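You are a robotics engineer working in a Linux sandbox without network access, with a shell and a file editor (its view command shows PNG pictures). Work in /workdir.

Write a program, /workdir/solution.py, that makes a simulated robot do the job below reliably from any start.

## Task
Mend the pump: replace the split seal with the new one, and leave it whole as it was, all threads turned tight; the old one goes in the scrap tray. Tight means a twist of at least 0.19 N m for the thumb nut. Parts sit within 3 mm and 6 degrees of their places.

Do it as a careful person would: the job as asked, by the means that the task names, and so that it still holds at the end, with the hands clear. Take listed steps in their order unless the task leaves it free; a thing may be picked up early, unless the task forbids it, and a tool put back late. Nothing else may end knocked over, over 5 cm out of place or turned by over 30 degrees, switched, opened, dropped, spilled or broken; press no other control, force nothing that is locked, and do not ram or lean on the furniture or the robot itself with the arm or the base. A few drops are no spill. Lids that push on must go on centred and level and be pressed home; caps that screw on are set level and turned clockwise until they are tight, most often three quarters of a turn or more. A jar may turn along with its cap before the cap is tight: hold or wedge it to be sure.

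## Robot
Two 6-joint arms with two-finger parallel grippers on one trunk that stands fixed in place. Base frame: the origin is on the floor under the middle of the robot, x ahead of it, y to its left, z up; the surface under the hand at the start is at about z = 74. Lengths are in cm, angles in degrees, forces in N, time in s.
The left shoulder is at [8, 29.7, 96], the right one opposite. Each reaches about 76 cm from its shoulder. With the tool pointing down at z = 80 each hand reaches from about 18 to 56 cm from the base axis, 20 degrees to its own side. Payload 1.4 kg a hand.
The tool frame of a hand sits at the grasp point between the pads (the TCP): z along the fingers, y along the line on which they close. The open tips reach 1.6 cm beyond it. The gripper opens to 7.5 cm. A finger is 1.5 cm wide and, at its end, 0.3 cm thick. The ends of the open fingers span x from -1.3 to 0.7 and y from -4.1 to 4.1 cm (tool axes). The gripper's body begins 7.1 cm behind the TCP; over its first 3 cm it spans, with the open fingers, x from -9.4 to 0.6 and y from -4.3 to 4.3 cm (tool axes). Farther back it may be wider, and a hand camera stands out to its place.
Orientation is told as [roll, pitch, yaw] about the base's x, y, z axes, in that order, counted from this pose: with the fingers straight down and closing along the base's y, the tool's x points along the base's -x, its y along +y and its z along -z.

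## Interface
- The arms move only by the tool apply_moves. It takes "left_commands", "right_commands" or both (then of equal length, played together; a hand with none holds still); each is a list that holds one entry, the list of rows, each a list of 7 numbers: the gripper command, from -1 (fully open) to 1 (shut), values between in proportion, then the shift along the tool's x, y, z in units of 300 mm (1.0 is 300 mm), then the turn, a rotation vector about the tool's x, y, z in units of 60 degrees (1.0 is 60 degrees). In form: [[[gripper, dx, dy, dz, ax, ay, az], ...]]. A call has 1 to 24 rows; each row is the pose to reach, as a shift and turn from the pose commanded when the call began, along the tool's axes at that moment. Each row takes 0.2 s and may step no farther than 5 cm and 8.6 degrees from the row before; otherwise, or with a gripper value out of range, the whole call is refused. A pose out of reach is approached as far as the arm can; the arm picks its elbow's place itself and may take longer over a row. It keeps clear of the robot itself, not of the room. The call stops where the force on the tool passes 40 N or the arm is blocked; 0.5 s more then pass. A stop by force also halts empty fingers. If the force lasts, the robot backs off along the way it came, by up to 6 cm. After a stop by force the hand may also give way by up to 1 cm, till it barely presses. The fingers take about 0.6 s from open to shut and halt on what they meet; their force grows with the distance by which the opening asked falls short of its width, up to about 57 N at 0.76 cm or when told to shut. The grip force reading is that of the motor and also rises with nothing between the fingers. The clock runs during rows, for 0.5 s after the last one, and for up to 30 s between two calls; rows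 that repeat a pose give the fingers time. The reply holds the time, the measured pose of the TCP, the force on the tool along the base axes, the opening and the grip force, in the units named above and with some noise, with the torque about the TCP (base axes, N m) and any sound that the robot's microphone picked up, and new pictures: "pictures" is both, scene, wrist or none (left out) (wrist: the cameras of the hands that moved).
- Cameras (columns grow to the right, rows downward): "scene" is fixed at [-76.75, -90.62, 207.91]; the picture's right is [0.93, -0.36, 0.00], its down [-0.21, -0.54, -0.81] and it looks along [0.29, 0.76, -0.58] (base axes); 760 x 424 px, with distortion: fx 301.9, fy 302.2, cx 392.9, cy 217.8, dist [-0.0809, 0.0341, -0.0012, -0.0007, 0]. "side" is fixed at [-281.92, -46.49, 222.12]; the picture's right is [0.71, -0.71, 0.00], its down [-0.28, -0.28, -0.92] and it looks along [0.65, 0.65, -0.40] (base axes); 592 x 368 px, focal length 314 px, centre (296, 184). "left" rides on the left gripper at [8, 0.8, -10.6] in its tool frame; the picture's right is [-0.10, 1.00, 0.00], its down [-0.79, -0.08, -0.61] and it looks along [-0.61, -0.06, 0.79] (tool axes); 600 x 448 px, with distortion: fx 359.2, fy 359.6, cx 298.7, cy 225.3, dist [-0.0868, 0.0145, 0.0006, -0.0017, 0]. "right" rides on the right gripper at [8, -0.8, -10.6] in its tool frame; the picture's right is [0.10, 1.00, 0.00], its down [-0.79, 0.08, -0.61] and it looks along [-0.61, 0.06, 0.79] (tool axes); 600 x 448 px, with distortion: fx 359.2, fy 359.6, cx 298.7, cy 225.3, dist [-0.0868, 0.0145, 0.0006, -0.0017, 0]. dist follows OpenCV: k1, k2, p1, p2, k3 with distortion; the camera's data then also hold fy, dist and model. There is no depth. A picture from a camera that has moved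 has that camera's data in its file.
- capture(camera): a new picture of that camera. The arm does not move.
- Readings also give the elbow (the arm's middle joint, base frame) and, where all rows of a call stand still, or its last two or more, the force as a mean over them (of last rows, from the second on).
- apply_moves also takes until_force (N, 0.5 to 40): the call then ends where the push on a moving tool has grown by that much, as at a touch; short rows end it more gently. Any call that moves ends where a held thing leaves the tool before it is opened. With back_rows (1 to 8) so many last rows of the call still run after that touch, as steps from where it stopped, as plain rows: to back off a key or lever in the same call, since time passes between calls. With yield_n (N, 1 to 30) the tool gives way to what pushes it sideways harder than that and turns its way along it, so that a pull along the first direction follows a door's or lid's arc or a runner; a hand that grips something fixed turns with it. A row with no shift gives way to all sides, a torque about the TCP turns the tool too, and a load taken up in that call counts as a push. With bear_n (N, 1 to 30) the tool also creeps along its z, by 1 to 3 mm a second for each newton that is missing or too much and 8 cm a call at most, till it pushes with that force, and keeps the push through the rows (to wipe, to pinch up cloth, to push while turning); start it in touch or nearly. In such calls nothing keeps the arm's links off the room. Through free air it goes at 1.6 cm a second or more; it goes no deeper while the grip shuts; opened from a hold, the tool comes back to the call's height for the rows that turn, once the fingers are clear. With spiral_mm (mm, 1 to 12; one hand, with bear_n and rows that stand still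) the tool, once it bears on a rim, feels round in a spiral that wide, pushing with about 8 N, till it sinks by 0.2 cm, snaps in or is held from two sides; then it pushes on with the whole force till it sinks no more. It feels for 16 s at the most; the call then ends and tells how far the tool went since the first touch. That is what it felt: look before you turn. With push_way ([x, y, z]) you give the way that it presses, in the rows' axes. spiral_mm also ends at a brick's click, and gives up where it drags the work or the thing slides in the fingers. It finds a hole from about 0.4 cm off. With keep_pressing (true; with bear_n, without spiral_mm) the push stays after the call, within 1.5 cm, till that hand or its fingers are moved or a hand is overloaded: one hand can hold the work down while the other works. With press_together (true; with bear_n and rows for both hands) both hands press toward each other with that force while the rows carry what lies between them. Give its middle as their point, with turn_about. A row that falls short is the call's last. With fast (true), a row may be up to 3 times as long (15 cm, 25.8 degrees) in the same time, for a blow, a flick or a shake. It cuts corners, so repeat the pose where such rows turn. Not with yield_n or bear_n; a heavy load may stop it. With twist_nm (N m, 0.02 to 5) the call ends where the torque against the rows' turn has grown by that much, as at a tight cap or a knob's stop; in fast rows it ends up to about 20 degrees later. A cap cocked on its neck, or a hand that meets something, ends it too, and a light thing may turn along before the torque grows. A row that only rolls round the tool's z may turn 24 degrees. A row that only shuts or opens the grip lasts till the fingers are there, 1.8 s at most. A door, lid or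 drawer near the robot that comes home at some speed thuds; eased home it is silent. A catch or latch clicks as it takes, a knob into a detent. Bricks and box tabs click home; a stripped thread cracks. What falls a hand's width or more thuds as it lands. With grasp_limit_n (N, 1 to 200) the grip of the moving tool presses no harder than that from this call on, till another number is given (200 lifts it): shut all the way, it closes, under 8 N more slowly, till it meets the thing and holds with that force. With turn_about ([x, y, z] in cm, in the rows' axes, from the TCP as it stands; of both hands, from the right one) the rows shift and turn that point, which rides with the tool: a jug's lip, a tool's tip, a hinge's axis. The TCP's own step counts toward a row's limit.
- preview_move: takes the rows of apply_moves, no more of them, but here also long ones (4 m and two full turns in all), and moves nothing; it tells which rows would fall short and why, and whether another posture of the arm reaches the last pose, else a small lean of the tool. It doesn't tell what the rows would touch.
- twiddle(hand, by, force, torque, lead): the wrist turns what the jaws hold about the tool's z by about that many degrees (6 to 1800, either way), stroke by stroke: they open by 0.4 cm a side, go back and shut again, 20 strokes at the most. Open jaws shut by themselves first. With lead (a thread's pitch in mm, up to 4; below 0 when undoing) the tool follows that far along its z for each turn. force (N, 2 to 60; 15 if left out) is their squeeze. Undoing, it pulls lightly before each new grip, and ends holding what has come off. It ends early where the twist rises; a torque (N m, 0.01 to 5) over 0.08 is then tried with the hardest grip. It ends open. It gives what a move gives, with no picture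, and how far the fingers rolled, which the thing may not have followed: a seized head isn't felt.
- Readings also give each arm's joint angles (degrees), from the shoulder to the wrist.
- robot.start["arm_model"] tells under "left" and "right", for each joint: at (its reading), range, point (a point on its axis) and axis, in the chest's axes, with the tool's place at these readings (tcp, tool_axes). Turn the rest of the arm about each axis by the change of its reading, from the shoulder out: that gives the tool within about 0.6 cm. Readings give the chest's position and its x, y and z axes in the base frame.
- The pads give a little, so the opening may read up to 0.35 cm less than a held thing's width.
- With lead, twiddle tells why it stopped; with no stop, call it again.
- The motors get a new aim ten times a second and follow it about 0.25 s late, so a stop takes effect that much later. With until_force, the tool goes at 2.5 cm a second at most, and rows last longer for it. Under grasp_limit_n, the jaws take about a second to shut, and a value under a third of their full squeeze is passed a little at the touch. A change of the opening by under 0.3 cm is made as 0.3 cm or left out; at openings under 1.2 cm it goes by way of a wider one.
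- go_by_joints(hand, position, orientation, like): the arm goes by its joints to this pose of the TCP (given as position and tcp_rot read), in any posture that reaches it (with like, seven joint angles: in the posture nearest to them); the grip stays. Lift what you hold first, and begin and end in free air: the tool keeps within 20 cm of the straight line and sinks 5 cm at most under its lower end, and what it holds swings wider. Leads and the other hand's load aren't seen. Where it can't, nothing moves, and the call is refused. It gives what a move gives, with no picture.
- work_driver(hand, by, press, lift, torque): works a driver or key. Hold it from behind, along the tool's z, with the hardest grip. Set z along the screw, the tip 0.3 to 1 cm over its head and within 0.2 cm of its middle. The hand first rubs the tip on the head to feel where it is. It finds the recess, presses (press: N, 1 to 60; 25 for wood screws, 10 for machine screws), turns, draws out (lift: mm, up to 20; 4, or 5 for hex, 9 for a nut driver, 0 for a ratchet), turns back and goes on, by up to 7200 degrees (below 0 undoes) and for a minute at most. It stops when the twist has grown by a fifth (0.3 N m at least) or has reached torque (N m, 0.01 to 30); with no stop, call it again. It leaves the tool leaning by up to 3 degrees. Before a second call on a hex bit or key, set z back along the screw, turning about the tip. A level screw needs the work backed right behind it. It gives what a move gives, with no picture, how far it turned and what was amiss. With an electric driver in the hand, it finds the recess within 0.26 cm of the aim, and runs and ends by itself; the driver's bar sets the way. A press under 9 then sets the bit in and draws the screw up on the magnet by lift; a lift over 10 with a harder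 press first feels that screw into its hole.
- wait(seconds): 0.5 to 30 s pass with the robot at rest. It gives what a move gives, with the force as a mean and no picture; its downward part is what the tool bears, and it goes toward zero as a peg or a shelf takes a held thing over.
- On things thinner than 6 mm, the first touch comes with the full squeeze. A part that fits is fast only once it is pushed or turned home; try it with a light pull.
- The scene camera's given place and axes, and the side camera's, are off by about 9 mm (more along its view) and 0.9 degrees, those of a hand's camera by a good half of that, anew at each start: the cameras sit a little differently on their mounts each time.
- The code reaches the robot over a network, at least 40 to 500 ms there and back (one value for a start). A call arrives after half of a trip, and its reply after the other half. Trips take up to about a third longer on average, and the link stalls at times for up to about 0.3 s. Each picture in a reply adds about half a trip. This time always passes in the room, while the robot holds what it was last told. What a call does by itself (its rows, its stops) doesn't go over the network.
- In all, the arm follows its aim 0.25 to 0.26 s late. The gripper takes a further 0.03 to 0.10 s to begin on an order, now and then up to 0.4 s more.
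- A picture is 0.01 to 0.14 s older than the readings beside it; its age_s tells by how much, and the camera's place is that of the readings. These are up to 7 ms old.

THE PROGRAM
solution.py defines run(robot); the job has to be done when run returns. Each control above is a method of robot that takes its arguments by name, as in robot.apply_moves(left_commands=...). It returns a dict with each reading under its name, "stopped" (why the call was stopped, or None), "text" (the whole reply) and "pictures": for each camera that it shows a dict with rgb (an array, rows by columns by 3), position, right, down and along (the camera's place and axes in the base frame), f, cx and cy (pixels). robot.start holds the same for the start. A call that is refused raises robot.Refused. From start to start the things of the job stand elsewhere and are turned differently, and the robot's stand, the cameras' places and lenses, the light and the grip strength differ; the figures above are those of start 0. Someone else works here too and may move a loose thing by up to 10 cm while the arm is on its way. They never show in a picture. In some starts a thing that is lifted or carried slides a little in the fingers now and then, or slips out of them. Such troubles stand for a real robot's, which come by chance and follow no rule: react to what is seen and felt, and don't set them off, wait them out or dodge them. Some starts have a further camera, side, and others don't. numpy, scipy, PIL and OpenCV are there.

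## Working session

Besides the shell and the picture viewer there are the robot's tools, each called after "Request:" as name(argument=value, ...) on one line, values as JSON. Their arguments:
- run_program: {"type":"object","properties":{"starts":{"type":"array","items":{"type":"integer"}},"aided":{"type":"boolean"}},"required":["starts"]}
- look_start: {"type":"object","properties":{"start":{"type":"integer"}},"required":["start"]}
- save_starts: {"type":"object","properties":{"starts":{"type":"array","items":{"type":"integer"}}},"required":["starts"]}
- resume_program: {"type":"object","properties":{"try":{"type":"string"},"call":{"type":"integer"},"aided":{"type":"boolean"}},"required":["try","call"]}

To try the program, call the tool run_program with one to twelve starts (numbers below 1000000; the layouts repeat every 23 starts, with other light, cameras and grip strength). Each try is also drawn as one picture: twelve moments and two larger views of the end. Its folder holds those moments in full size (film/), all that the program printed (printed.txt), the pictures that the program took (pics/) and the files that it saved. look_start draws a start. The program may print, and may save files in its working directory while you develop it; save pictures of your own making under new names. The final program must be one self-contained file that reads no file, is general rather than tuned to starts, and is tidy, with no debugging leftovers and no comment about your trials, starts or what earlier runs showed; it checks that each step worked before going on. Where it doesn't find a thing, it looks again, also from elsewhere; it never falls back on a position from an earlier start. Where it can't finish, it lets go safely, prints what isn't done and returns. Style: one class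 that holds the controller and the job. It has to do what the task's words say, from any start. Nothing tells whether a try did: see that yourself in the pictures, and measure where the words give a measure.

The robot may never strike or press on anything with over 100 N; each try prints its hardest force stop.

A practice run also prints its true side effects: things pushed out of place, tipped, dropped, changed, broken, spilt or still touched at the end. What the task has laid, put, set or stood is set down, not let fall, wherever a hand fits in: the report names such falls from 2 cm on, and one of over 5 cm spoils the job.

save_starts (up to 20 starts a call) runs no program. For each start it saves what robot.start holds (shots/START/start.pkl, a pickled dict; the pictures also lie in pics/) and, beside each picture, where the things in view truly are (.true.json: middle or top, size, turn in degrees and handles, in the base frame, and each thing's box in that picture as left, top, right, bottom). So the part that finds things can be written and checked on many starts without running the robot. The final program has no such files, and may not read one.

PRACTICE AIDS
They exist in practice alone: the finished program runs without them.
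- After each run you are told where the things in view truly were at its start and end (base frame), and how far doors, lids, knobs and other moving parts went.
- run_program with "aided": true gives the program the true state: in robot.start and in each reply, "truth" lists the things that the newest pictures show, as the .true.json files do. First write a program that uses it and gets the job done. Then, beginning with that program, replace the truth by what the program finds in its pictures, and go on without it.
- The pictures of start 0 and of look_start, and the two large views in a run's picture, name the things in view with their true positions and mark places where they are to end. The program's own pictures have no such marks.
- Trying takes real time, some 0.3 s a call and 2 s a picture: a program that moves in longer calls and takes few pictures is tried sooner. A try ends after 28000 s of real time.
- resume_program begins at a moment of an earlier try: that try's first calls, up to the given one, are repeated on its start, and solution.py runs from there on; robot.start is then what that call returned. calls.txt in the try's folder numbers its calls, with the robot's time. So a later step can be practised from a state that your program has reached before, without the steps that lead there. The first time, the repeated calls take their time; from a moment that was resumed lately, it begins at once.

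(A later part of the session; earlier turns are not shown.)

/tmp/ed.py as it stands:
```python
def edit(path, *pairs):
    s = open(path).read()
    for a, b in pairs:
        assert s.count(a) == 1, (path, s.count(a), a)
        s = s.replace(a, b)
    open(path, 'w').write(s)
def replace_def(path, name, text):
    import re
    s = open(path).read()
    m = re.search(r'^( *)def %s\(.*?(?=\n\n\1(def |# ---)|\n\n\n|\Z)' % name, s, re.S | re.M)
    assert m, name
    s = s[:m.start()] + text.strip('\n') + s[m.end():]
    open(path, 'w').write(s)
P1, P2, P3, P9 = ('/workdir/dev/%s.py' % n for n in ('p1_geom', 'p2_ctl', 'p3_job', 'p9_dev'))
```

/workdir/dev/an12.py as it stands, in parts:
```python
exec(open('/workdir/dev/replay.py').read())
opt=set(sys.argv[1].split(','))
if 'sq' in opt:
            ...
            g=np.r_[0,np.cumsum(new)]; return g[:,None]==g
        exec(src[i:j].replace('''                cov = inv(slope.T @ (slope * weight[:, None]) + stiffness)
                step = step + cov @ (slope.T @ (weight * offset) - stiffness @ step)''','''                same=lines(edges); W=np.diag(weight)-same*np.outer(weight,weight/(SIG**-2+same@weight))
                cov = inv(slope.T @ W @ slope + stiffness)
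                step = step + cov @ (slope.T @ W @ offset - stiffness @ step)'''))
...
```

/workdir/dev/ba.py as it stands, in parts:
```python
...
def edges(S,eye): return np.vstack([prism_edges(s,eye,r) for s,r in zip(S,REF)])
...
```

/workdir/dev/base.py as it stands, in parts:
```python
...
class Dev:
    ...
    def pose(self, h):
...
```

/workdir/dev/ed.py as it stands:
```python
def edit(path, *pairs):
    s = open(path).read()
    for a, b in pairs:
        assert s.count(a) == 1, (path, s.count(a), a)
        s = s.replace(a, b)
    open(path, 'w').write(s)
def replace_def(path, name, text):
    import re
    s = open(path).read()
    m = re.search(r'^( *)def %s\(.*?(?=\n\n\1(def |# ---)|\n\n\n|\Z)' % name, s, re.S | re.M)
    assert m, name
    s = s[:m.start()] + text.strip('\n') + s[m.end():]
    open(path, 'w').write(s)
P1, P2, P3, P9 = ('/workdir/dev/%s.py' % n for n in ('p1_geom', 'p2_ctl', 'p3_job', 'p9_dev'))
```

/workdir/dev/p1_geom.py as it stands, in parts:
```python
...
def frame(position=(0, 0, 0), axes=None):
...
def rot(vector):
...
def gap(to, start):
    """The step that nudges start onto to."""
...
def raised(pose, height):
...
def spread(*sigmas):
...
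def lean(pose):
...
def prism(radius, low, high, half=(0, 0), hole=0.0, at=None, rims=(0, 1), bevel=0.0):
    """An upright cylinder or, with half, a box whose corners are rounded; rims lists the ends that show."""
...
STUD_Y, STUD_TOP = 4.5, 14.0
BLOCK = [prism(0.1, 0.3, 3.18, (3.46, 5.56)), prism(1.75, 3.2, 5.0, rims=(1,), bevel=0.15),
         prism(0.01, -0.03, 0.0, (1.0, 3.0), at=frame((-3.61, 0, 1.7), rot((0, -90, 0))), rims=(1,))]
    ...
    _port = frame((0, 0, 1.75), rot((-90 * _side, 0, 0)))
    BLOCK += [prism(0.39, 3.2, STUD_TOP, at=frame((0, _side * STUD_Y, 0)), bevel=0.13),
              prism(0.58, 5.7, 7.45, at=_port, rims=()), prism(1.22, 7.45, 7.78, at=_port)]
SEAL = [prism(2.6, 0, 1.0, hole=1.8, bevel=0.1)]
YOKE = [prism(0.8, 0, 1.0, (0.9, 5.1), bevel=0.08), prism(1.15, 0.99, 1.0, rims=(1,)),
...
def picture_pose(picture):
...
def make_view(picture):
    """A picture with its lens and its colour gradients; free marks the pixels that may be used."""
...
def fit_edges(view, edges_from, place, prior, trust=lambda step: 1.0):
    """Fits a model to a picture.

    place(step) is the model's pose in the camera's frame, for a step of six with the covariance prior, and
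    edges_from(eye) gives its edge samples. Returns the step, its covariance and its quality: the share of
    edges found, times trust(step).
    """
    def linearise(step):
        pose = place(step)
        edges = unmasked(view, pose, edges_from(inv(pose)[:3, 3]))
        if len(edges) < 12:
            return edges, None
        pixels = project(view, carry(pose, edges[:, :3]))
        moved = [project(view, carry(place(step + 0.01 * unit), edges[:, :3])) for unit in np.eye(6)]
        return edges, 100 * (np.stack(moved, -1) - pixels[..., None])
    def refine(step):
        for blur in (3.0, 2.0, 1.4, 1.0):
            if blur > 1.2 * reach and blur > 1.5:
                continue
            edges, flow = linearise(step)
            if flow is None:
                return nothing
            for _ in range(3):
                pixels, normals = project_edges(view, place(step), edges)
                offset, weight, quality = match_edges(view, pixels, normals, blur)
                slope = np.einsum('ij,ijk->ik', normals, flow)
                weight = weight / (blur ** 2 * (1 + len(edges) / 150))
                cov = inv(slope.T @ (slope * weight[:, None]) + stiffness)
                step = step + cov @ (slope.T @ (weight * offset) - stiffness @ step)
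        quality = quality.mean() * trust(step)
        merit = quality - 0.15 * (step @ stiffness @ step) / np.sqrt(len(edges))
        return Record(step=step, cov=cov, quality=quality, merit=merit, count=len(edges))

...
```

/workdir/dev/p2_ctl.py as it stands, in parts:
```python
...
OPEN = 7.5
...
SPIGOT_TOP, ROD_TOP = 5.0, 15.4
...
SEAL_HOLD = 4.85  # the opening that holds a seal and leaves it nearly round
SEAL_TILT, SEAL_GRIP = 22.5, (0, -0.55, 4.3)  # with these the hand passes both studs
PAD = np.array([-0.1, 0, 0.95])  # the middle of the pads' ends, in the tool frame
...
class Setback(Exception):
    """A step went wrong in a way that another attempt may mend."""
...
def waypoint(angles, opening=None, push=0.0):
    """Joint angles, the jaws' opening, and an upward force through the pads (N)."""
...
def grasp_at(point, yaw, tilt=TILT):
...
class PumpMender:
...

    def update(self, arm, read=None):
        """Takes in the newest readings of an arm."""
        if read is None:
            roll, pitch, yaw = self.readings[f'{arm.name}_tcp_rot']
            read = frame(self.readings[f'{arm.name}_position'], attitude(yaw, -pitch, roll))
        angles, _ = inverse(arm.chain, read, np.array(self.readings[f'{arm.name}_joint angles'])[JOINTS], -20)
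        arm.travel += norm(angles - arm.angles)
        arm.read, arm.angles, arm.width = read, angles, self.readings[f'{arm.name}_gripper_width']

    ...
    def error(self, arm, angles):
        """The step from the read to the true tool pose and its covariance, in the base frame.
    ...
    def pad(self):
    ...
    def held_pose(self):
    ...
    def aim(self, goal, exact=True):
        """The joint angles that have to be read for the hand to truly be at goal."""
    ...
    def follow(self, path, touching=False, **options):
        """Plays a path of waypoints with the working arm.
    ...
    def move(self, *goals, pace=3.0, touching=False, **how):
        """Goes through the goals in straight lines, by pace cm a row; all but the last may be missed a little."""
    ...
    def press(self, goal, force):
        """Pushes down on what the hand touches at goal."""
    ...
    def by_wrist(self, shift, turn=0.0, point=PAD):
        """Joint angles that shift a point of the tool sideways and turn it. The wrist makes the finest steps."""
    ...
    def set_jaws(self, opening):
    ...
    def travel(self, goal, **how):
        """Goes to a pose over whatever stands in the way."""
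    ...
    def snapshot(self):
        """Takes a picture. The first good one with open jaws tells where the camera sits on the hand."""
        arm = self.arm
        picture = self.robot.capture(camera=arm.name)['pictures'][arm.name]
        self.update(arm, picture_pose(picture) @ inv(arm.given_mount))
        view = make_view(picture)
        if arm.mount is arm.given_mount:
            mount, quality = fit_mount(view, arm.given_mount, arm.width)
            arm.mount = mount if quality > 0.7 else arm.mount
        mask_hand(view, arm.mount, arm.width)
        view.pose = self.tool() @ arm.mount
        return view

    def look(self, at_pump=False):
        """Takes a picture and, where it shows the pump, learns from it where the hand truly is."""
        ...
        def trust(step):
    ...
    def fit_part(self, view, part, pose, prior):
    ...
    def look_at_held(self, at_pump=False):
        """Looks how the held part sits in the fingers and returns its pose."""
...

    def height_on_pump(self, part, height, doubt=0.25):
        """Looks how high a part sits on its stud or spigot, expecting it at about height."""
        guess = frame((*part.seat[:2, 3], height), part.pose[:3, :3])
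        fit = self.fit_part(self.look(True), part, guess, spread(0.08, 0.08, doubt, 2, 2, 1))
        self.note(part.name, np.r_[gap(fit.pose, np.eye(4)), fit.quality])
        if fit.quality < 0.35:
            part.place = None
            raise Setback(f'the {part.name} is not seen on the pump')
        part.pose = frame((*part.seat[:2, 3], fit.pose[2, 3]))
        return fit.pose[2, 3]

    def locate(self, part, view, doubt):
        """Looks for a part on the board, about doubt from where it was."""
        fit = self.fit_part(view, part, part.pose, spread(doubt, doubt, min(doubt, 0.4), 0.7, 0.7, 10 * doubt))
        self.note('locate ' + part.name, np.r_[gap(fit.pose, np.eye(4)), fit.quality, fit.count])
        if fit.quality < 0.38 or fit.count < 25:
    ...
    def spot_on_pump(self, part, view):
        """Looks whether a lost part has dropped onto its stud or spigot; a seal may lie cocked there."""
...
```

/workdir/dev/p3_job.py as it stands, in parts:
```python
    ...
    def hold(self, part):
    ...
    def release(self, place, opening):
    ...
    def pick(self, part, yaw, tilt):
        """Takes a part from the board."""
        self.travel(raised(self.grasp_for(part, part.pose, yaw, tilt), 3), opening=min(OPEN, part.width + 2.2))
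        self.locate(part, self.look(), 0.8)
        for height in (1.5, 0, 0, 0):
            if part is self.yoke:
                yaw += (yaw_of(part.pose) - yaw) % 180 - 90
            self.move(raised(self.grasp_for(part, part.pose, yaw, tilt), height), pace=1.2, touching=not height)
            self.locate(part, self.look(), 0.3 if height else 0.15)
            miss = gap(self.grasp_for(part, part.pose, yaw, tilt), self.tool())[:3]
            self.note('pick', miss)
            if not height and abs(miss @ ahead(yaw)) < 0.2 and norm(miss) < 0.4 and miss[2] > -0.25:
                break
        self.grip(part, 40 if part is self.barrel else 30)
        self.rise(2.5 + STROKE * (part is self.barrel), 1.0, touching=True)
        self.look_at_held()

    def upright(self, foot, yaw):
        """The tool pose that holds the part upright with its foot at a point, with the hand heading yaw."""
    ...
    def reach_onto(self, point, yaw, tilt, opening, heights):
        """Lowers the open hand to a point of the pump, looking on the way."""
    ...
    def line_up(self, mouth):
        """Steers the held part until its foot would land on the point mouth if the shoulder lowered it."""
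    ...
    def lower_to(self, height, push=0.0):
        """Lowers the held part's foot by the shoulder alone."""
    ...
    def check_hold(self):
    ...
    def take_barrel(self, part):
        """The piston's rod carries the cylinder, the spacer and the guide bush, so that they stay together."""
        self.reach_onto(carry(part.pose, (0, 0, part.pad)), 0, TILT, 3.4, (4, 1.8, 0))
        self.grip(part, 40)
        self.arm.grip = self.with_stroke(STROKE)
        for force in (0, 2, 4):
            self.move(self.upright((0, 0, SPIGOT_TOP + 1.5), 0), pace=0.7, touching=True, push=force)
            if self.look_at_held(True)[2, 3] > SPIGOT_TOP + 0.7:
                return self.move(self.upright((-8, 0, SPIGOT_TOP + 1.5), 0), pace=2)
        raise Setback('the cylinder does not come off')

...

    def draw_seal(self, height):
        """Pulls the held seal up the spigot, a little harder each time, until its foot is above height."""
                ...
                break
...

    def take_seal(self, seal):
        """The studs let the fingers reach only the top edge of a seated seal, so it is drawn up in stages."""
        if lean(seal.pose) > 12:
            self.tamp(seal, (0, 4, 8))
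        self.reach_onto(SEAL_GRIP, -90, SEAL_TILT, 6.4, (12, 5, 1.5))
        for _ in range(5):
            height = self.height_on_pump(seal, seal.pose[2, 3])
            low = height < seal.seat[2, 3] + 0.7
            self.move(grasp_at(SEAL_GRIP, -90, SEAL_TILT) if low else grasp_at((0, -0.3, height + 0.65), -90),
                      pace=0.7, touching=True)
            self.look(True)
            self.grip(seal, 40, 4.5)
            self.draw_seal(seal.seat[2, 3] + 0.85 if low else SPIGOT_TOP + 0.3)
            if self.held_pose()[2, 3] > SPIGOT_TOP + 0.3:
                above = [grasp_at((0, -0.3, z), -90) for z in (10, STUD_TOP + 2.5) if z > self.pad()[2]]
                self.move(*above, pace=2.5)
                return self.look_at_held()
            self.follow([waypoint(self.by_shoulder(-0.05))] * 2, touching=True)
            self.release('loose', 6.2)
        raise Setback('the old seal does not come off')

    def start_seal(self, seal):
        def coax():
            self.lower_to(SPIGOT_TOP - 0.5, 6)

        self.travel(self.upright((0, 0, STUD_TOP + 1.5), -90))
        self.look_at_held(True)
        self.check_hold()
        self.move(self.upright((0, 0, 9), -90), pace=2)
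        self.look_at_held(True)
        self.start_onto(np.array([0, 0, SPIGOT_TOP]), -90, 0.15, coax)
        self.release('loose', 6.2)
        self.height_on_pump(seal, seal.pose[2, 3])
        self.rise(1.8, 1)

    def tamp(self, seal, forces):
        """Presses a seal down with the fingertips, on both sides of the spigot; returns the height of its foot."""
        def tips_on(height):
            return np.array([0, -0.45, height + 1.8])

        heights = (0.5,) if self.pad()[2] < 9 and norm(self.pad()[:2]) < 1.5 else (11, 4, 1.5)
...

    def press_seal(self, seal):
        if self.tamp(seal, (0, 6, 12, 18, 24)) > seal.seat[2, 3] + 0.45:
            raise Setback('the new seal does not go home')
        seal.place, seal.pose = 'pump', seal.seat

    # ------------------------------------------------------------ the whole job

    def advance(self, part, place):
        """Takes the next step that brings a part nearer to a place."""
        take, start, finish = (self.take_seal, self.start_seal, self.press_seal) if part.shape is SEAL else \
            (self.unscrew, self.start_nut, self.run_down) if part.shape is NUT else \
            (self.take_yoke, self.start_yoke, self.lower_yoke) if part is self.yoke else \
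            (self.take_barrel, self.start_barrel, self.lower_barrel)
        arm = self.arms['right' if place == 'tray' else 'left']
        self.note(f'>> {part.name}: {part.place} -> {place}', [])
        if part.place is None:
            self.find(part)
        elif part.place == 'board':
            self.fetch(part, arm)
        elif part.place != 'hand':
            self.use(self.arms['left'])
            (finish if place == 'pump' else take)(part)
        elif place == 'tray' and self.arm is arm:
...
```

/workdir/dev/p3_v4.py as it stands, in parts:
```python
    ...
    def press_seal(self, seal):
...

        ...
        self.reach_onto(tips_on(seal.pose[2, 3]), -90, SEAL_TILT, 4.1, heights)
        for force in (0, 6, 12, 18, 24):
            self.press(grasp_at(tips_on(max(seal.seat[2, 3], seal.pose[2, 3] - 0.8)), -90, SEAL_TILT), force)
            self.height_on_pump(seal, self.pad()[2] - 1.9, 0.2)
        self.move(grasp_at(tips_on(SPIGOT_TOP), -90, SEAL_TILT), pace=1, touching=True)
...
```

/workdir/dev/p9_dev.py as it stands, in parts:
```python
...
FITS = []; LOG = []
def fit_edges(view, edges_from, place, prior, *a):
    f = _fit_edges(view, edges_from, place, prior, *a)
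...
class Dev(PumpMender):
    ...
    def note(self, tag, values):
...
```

```bash
cd /workdir && for p in 1_geom 2_ctl 3_job; do cp dev/p$p.py dev/p${p:0:1}_v5.py; done; python3 - <<'EOF'
exec(open('/workdir/dev/ed.py').read())
edit(P1,
("BLOCK = [prism(0.1, 0.3, 3.18, (3.46, 5.56))","BLOCK = [prism(0.1, 0.3, 3.18, (3.4, 5.5))"),
("""bevel=0.13),
""","""bevel=0.13),
              prism(0.4, 4.99, 5.0, at=frame((0, _side * 0.75, 0)), rims=(1,)),
"""),
("""def fit_edges(""",'''def on_one_line(edges):
    """Which pairs of samples lie on the same straight edge."""
    turns, jumps = np.diff(edges[:, 3:], axis=0), np.cross(np.diff(edges[:, :3], axis=0), edges[1:, 3:])
    line = np.r_[0, np.cumsum(norm(turns, axis=1) + norm(jumps, axis=1) > 1e-4)]
    return line[:, None] == line


def fit_edges('''),
("""    edges found, times trust(step).
""","""    edges found, times trust(step). Glints shift a straight edge as a whole, so its samples share an error.
"""),
("""                return nothing
            for _ in range(3):""","""                return nothing
            together = on_one_line(edges)
            for _ in range(3):"""),
("""                cov = inv(slope.T @ (slope * weight[:, None]) + stiffness)
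                step = step + cov @ (slope.T @ (weight * offset) - stiffness @ step)
""","""                pull = slope.T * weight
                pull = pull - pull @ together * weight / (0.5 + together @ weight)
                cov = inv(pull @ slope + stiffness)
                step = step + cov @ (pull @ offset - stiffness @ step)
"""),
("return line[:, None] == line","return (line[:, None] == line).astype(float)"))
edit(P2,
("""        picture = self.robot.capture(camera=arm.name)['pictures'][arm.name]
        self.update(arm, picture_pose(picture) @ inv(arm.given_mount))
        view = make_view(picture)
""","""        view = make_view(self.robot.capture(camera=arm.name)['pictures'][arm.name])
"""),
("""    def update(self, arm, read=None):""","""    def update(self, arm):"""),
("""        if read is None:
            roll, pitch, yaw = self.readings[f'{arm.name}_tcp_rot']
            read = frame(""","""        roll, pitch, yaw = self.readings[f'{arm.name}_tcp_rot']
        read = frame("""),
("SEAL_TILT, SEAL_GRIP = 22.5, (0, -0.55, 4.3)  # with these the hand passes both studs",
 "SEAL_TILT, SEAL_Y = 22.5, -0.5  # with this tilt and the pads this far ahead the hand passes both studs"))
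replace_def(P2,'height_on_pump','''
    def height_on_pump(self, part, height, doubt=0.25):
        """Looks how high a part sits on its stud or spigot, expecting it at about height."""
        view, tipping = self.look(True), 5 if part.shape is SEAL else 2
        guess = frame((*part.seat[:2, 3], height))
        fit = self.fit_part(view, part, guess, spread(0.08, 0.08, doubt, tipping, tipping, 1))
        self.note(part.name, np.r_[gap(fit.pose, np.eye(4)), fit.quality])
        if fit.quality > 0.35:
            part.pose = fit.pose if part.shape is SEAL else raised(guess, fit.step[2])
        else:
            part.place = None
            if not self.spot_on_pump(part, view):
                raise Setback(f'the {part.name} is not seen on the pump')
        return part.pose[2, 3]
''')
replace_def(P3,'grip','''
    def clamp(self, part, force, opening):
        """Shuts the jaws toward an opening and checks that they have met a part."""
        self.follow([waypoint(self.arm.angles, opening)] * 7, touching=True, grasp_limit_n=force)
        if abs(self.arm.width - part.width) > 0.6:
            self.set_jaws(min(OPEN, part.width + 1.5))
            raise Setback(f'the {part.name} was not gripped')

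    def grip(self, part):
        self.clamp(part, 40 if part is self.barrel else 30, SEAL_HOLD if part.shape is SEAL else max(0, part.width - 1.5))
        self.hold(part)
''')
s=open(P3).read().replace("self.grip(part, 40 if part is self.barrel else 30)","self.grip(part)").replace("self.grip(part, 40)","self.grip(part)"); open(P3,'w').write(s)
replace_def(P3,'draw_seal','''
    def seal_grasp(self, seal, height, roll=0.0):
        """The pose with the pads at a height beside the spigot, rolled about a seal's middle."""
        middle = np.array([0, 0, seal.pose[2, 3] + 0.5])
        return frame(middle, rot((0, roll, 0))) @ grasp_at((0, SEAL_Y, height) - middle, -90, SEAL_TILT)

    def rock_seal(self, seal, top):
        """Rocks the clamped seal up the spigot until its foot is above top; tells whether the hand came free."""
        for count in range(24):
            goal = self.seal_grasp(seal, self.pad()[2], 7 * (-1) ** count)
            with suppress(Setback):  # the seal gives in the jaws as it comes free, which stops the call
                self.follow([waypoint(self.aim(goal), push=4 + count // 3)] * 3, touching=True)
            self.jolts += 1
            self.note('rock', self.pad())
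            if self.pad()[2] > SPIGOT_TOP + 1.6:
                return True
            if self.height_on_pump(seal, seal.pose[2, 3] + 0.1) > top:
                break
        self.follow([waypoint(self.aim(self.seal_grasp(seal, self.pad()[2])))] * 3, touching=True)
        return False
''')
replace_def(P3,'take_seal','''
    def take_seal(self, seal):
        """The studs let the fingers reach only the top edge of a seated seal, so it is taken anew half way up."""
        self.reach_onto((0, SEAL_Y, 4.3), -90, SEAL_TILT, 6.4, (12, 5, 2))
        for _ in range(4):
            height = self.height_on_pump(seal, seal.pose[2, 3])
            roll = np.clip(np.degrees(np.arcsin(seal.pose[0, 2])), -20, 20)
            self.move(self.seal_grasp(seal, max(4.3, height + 0.4), roll), pace=0.7, touching=True)
            self.look(True)
            self.clamp(seal, 40, 4.5)
            seal.place, depth = 'loose', self.pad() - seal.pose[:3, 3]
            if lean(seal.pose) > 15 or self.rock_seal(seal, 4.1 if height < 4 else SPIGOT_TOP + 0.3):
                self.move(*(grasp_at((0, SEAL_Y, z), -90, SEAL_TILT) for z in (10, STUD_TOP + 2.5)), pace=2)
                seal.pose = frame(self.pad() - depth)
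                self.hold(seal)
                return self.look_at_held()
            self.set_jaws(6.2)
        raise Setback(f'the {seal.name} does not come off')
''')
replace_def(P3,'start_seal','''
    def start_seal(self, seal):
        """Lays a seal into the spigot's chamfer. Where one side catches, the other dips and shows the way."""
        self.travel(self.upright((0, 0, STUD_TOP + 1.5), -90))
        for height, pace in ((9, 2), (SPIGOT_TOP + 0.9, 1)):
            self.look_at_held(True)
            self.check_hold()
            self.move(self.upright((0, 0, height), -90), pace=pace)
        self.line_up(np.array([0, 0, SPIGOT_TOP]))
        axis = self.held_pose()[:2, 2]
        for depth in (-0.2, 0.05, 0.3, 0.55):
            self.lower_to(SPIGOT_TOP - depth)
            dip = self.look_at_held(True)[:2, 2] - axis
            if norm(dip) > 0.05:
                self.follow([waypoint(self.by_wrist(-0.2 * dip / norm(dip)))] * 2, touching=True)
                axis = self.look_at_held(True)[:2, 2]
        self.release('loose', 6.2)
        self.height_on_pump(seal, seal.pose[2, 3])
''')
replace_def(P3,'tamp','''
    def press_seal(self, seal):
        """Presses a seal home with the fingertips, on both sides of the spigot."""
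        if lean(seal.pose) > 15:
            return self.take_seal(seal)
        if self.pad()[2] < 9 and norm(self.pad()[:2]) < 1.5:
            self.move(self.seal_grasp(seal, SPIGOT_TOP + 2.6), pace=1, touching=True)
            self.set_jaws(4.1)
        else:
            self.reach_onto((0, SEAL_Y, SPIGOT_TOP + 2.6), -90, SEAL_TILT, 4.1, (10, 3, 0.1))
        for force in (0, 6, 12, 18, 24):
            self.look(True)
            self.press(self.seal_grasp(seal, 1.8 + max(seal.seat[2, 3], seal.pose[2, 3] - 0.8)), force)
            self.jolts += 1
            self.height_on_pump(seal, self.pad()[2] - 1.9, 0.2)
        self.move(self.seal_grasp(seal, SPIGOT_TOP + 1.8), pace=1, touching=True)
        height = self.height_on_pump(seal, seal.pose[2, 3])
        self.move(self.seal_grasp(seal, STUD_TOP + 2.5))
        if height > seal.seat[2, 3] + 0.45:
            raise Setback('the new seal does not go home')
        seal.place, seal.pose = 'pump', seal.seat
''')
s=open(P3).read(); i=s.index("    def press_seal(self, seal):\n        if self.tamp"); j=s.index("    # ------------------------------------------------------------ the whole job"); s=s[:i]+s[j:]
s=s.replace("""        for force in (0, 6, 12, 18, 24):
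            self.look(True)
""","""        self.look(True)
        for force in (0, 6, 12, 18, 24):
"""); open(P3,'w').write(s)
EOF
grep -n "SEAL_GRIP\|tamp" dev/p[123]_[gcj]*.py; sed -i "s/^opt=set(sys.argv\[1\].split(','))/opt=set(sys.argv[1].split(','))/" dev/an12.py; time python3 dev/an12.py none; python3 dev/t_mount.py 2>&1 | tail -8 | cut -c1-200
```

```text
   032_start0 [ 0.06 -0.03  0.19] [-0.02  0.06  0.12] [0.   0.04 0.16] rest [ 0.01 -0.13  0.16] [0.03 0.04 0.06]
   032_start0 [0.06 0.03 0.21] [ 0.07 -0.02  0.15] [0.   0.08 0.17] rest [ 0.01 -0.1   0.24] [0.03 0.05 0.04]
   032_start2 [0.01 0.02 0.21] [-0.02 -0.09 -0.01] [ 0.05 -0.03  0.09] rest [0.06 0.07 0.04] [0.03 0.02 0.04]
   032_start4 [0.06 0.14 0.24] [0.07 0.19 0.26] [0.04 0.14 0.21] rest [-0.    0.05  0.18] [0.03 0.04 0.06]
   032_start4 [0.02 0.03 0.18] [ 0.04 -0.07  0.09] [ 0.06 -0.12  0.16] rest [-0.01 -0.11  0.17] [0.02 0.03 0.01]
none [ 0.01 -0.05  0.17] [0.03 0.09 0.06]
Traceback (most recent call last):
  File "/workdir/dev/t_mount.py", line 10, in <module>
    f=fit_mount(v,m,7.5,spread(.4,.4,.4,.4,.4,.4))
TypeError: fit_mount() takes 3 positional arguments but 4 were given
real	0m11.313s
user	0m11.382s
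sys	0m0.260s
```

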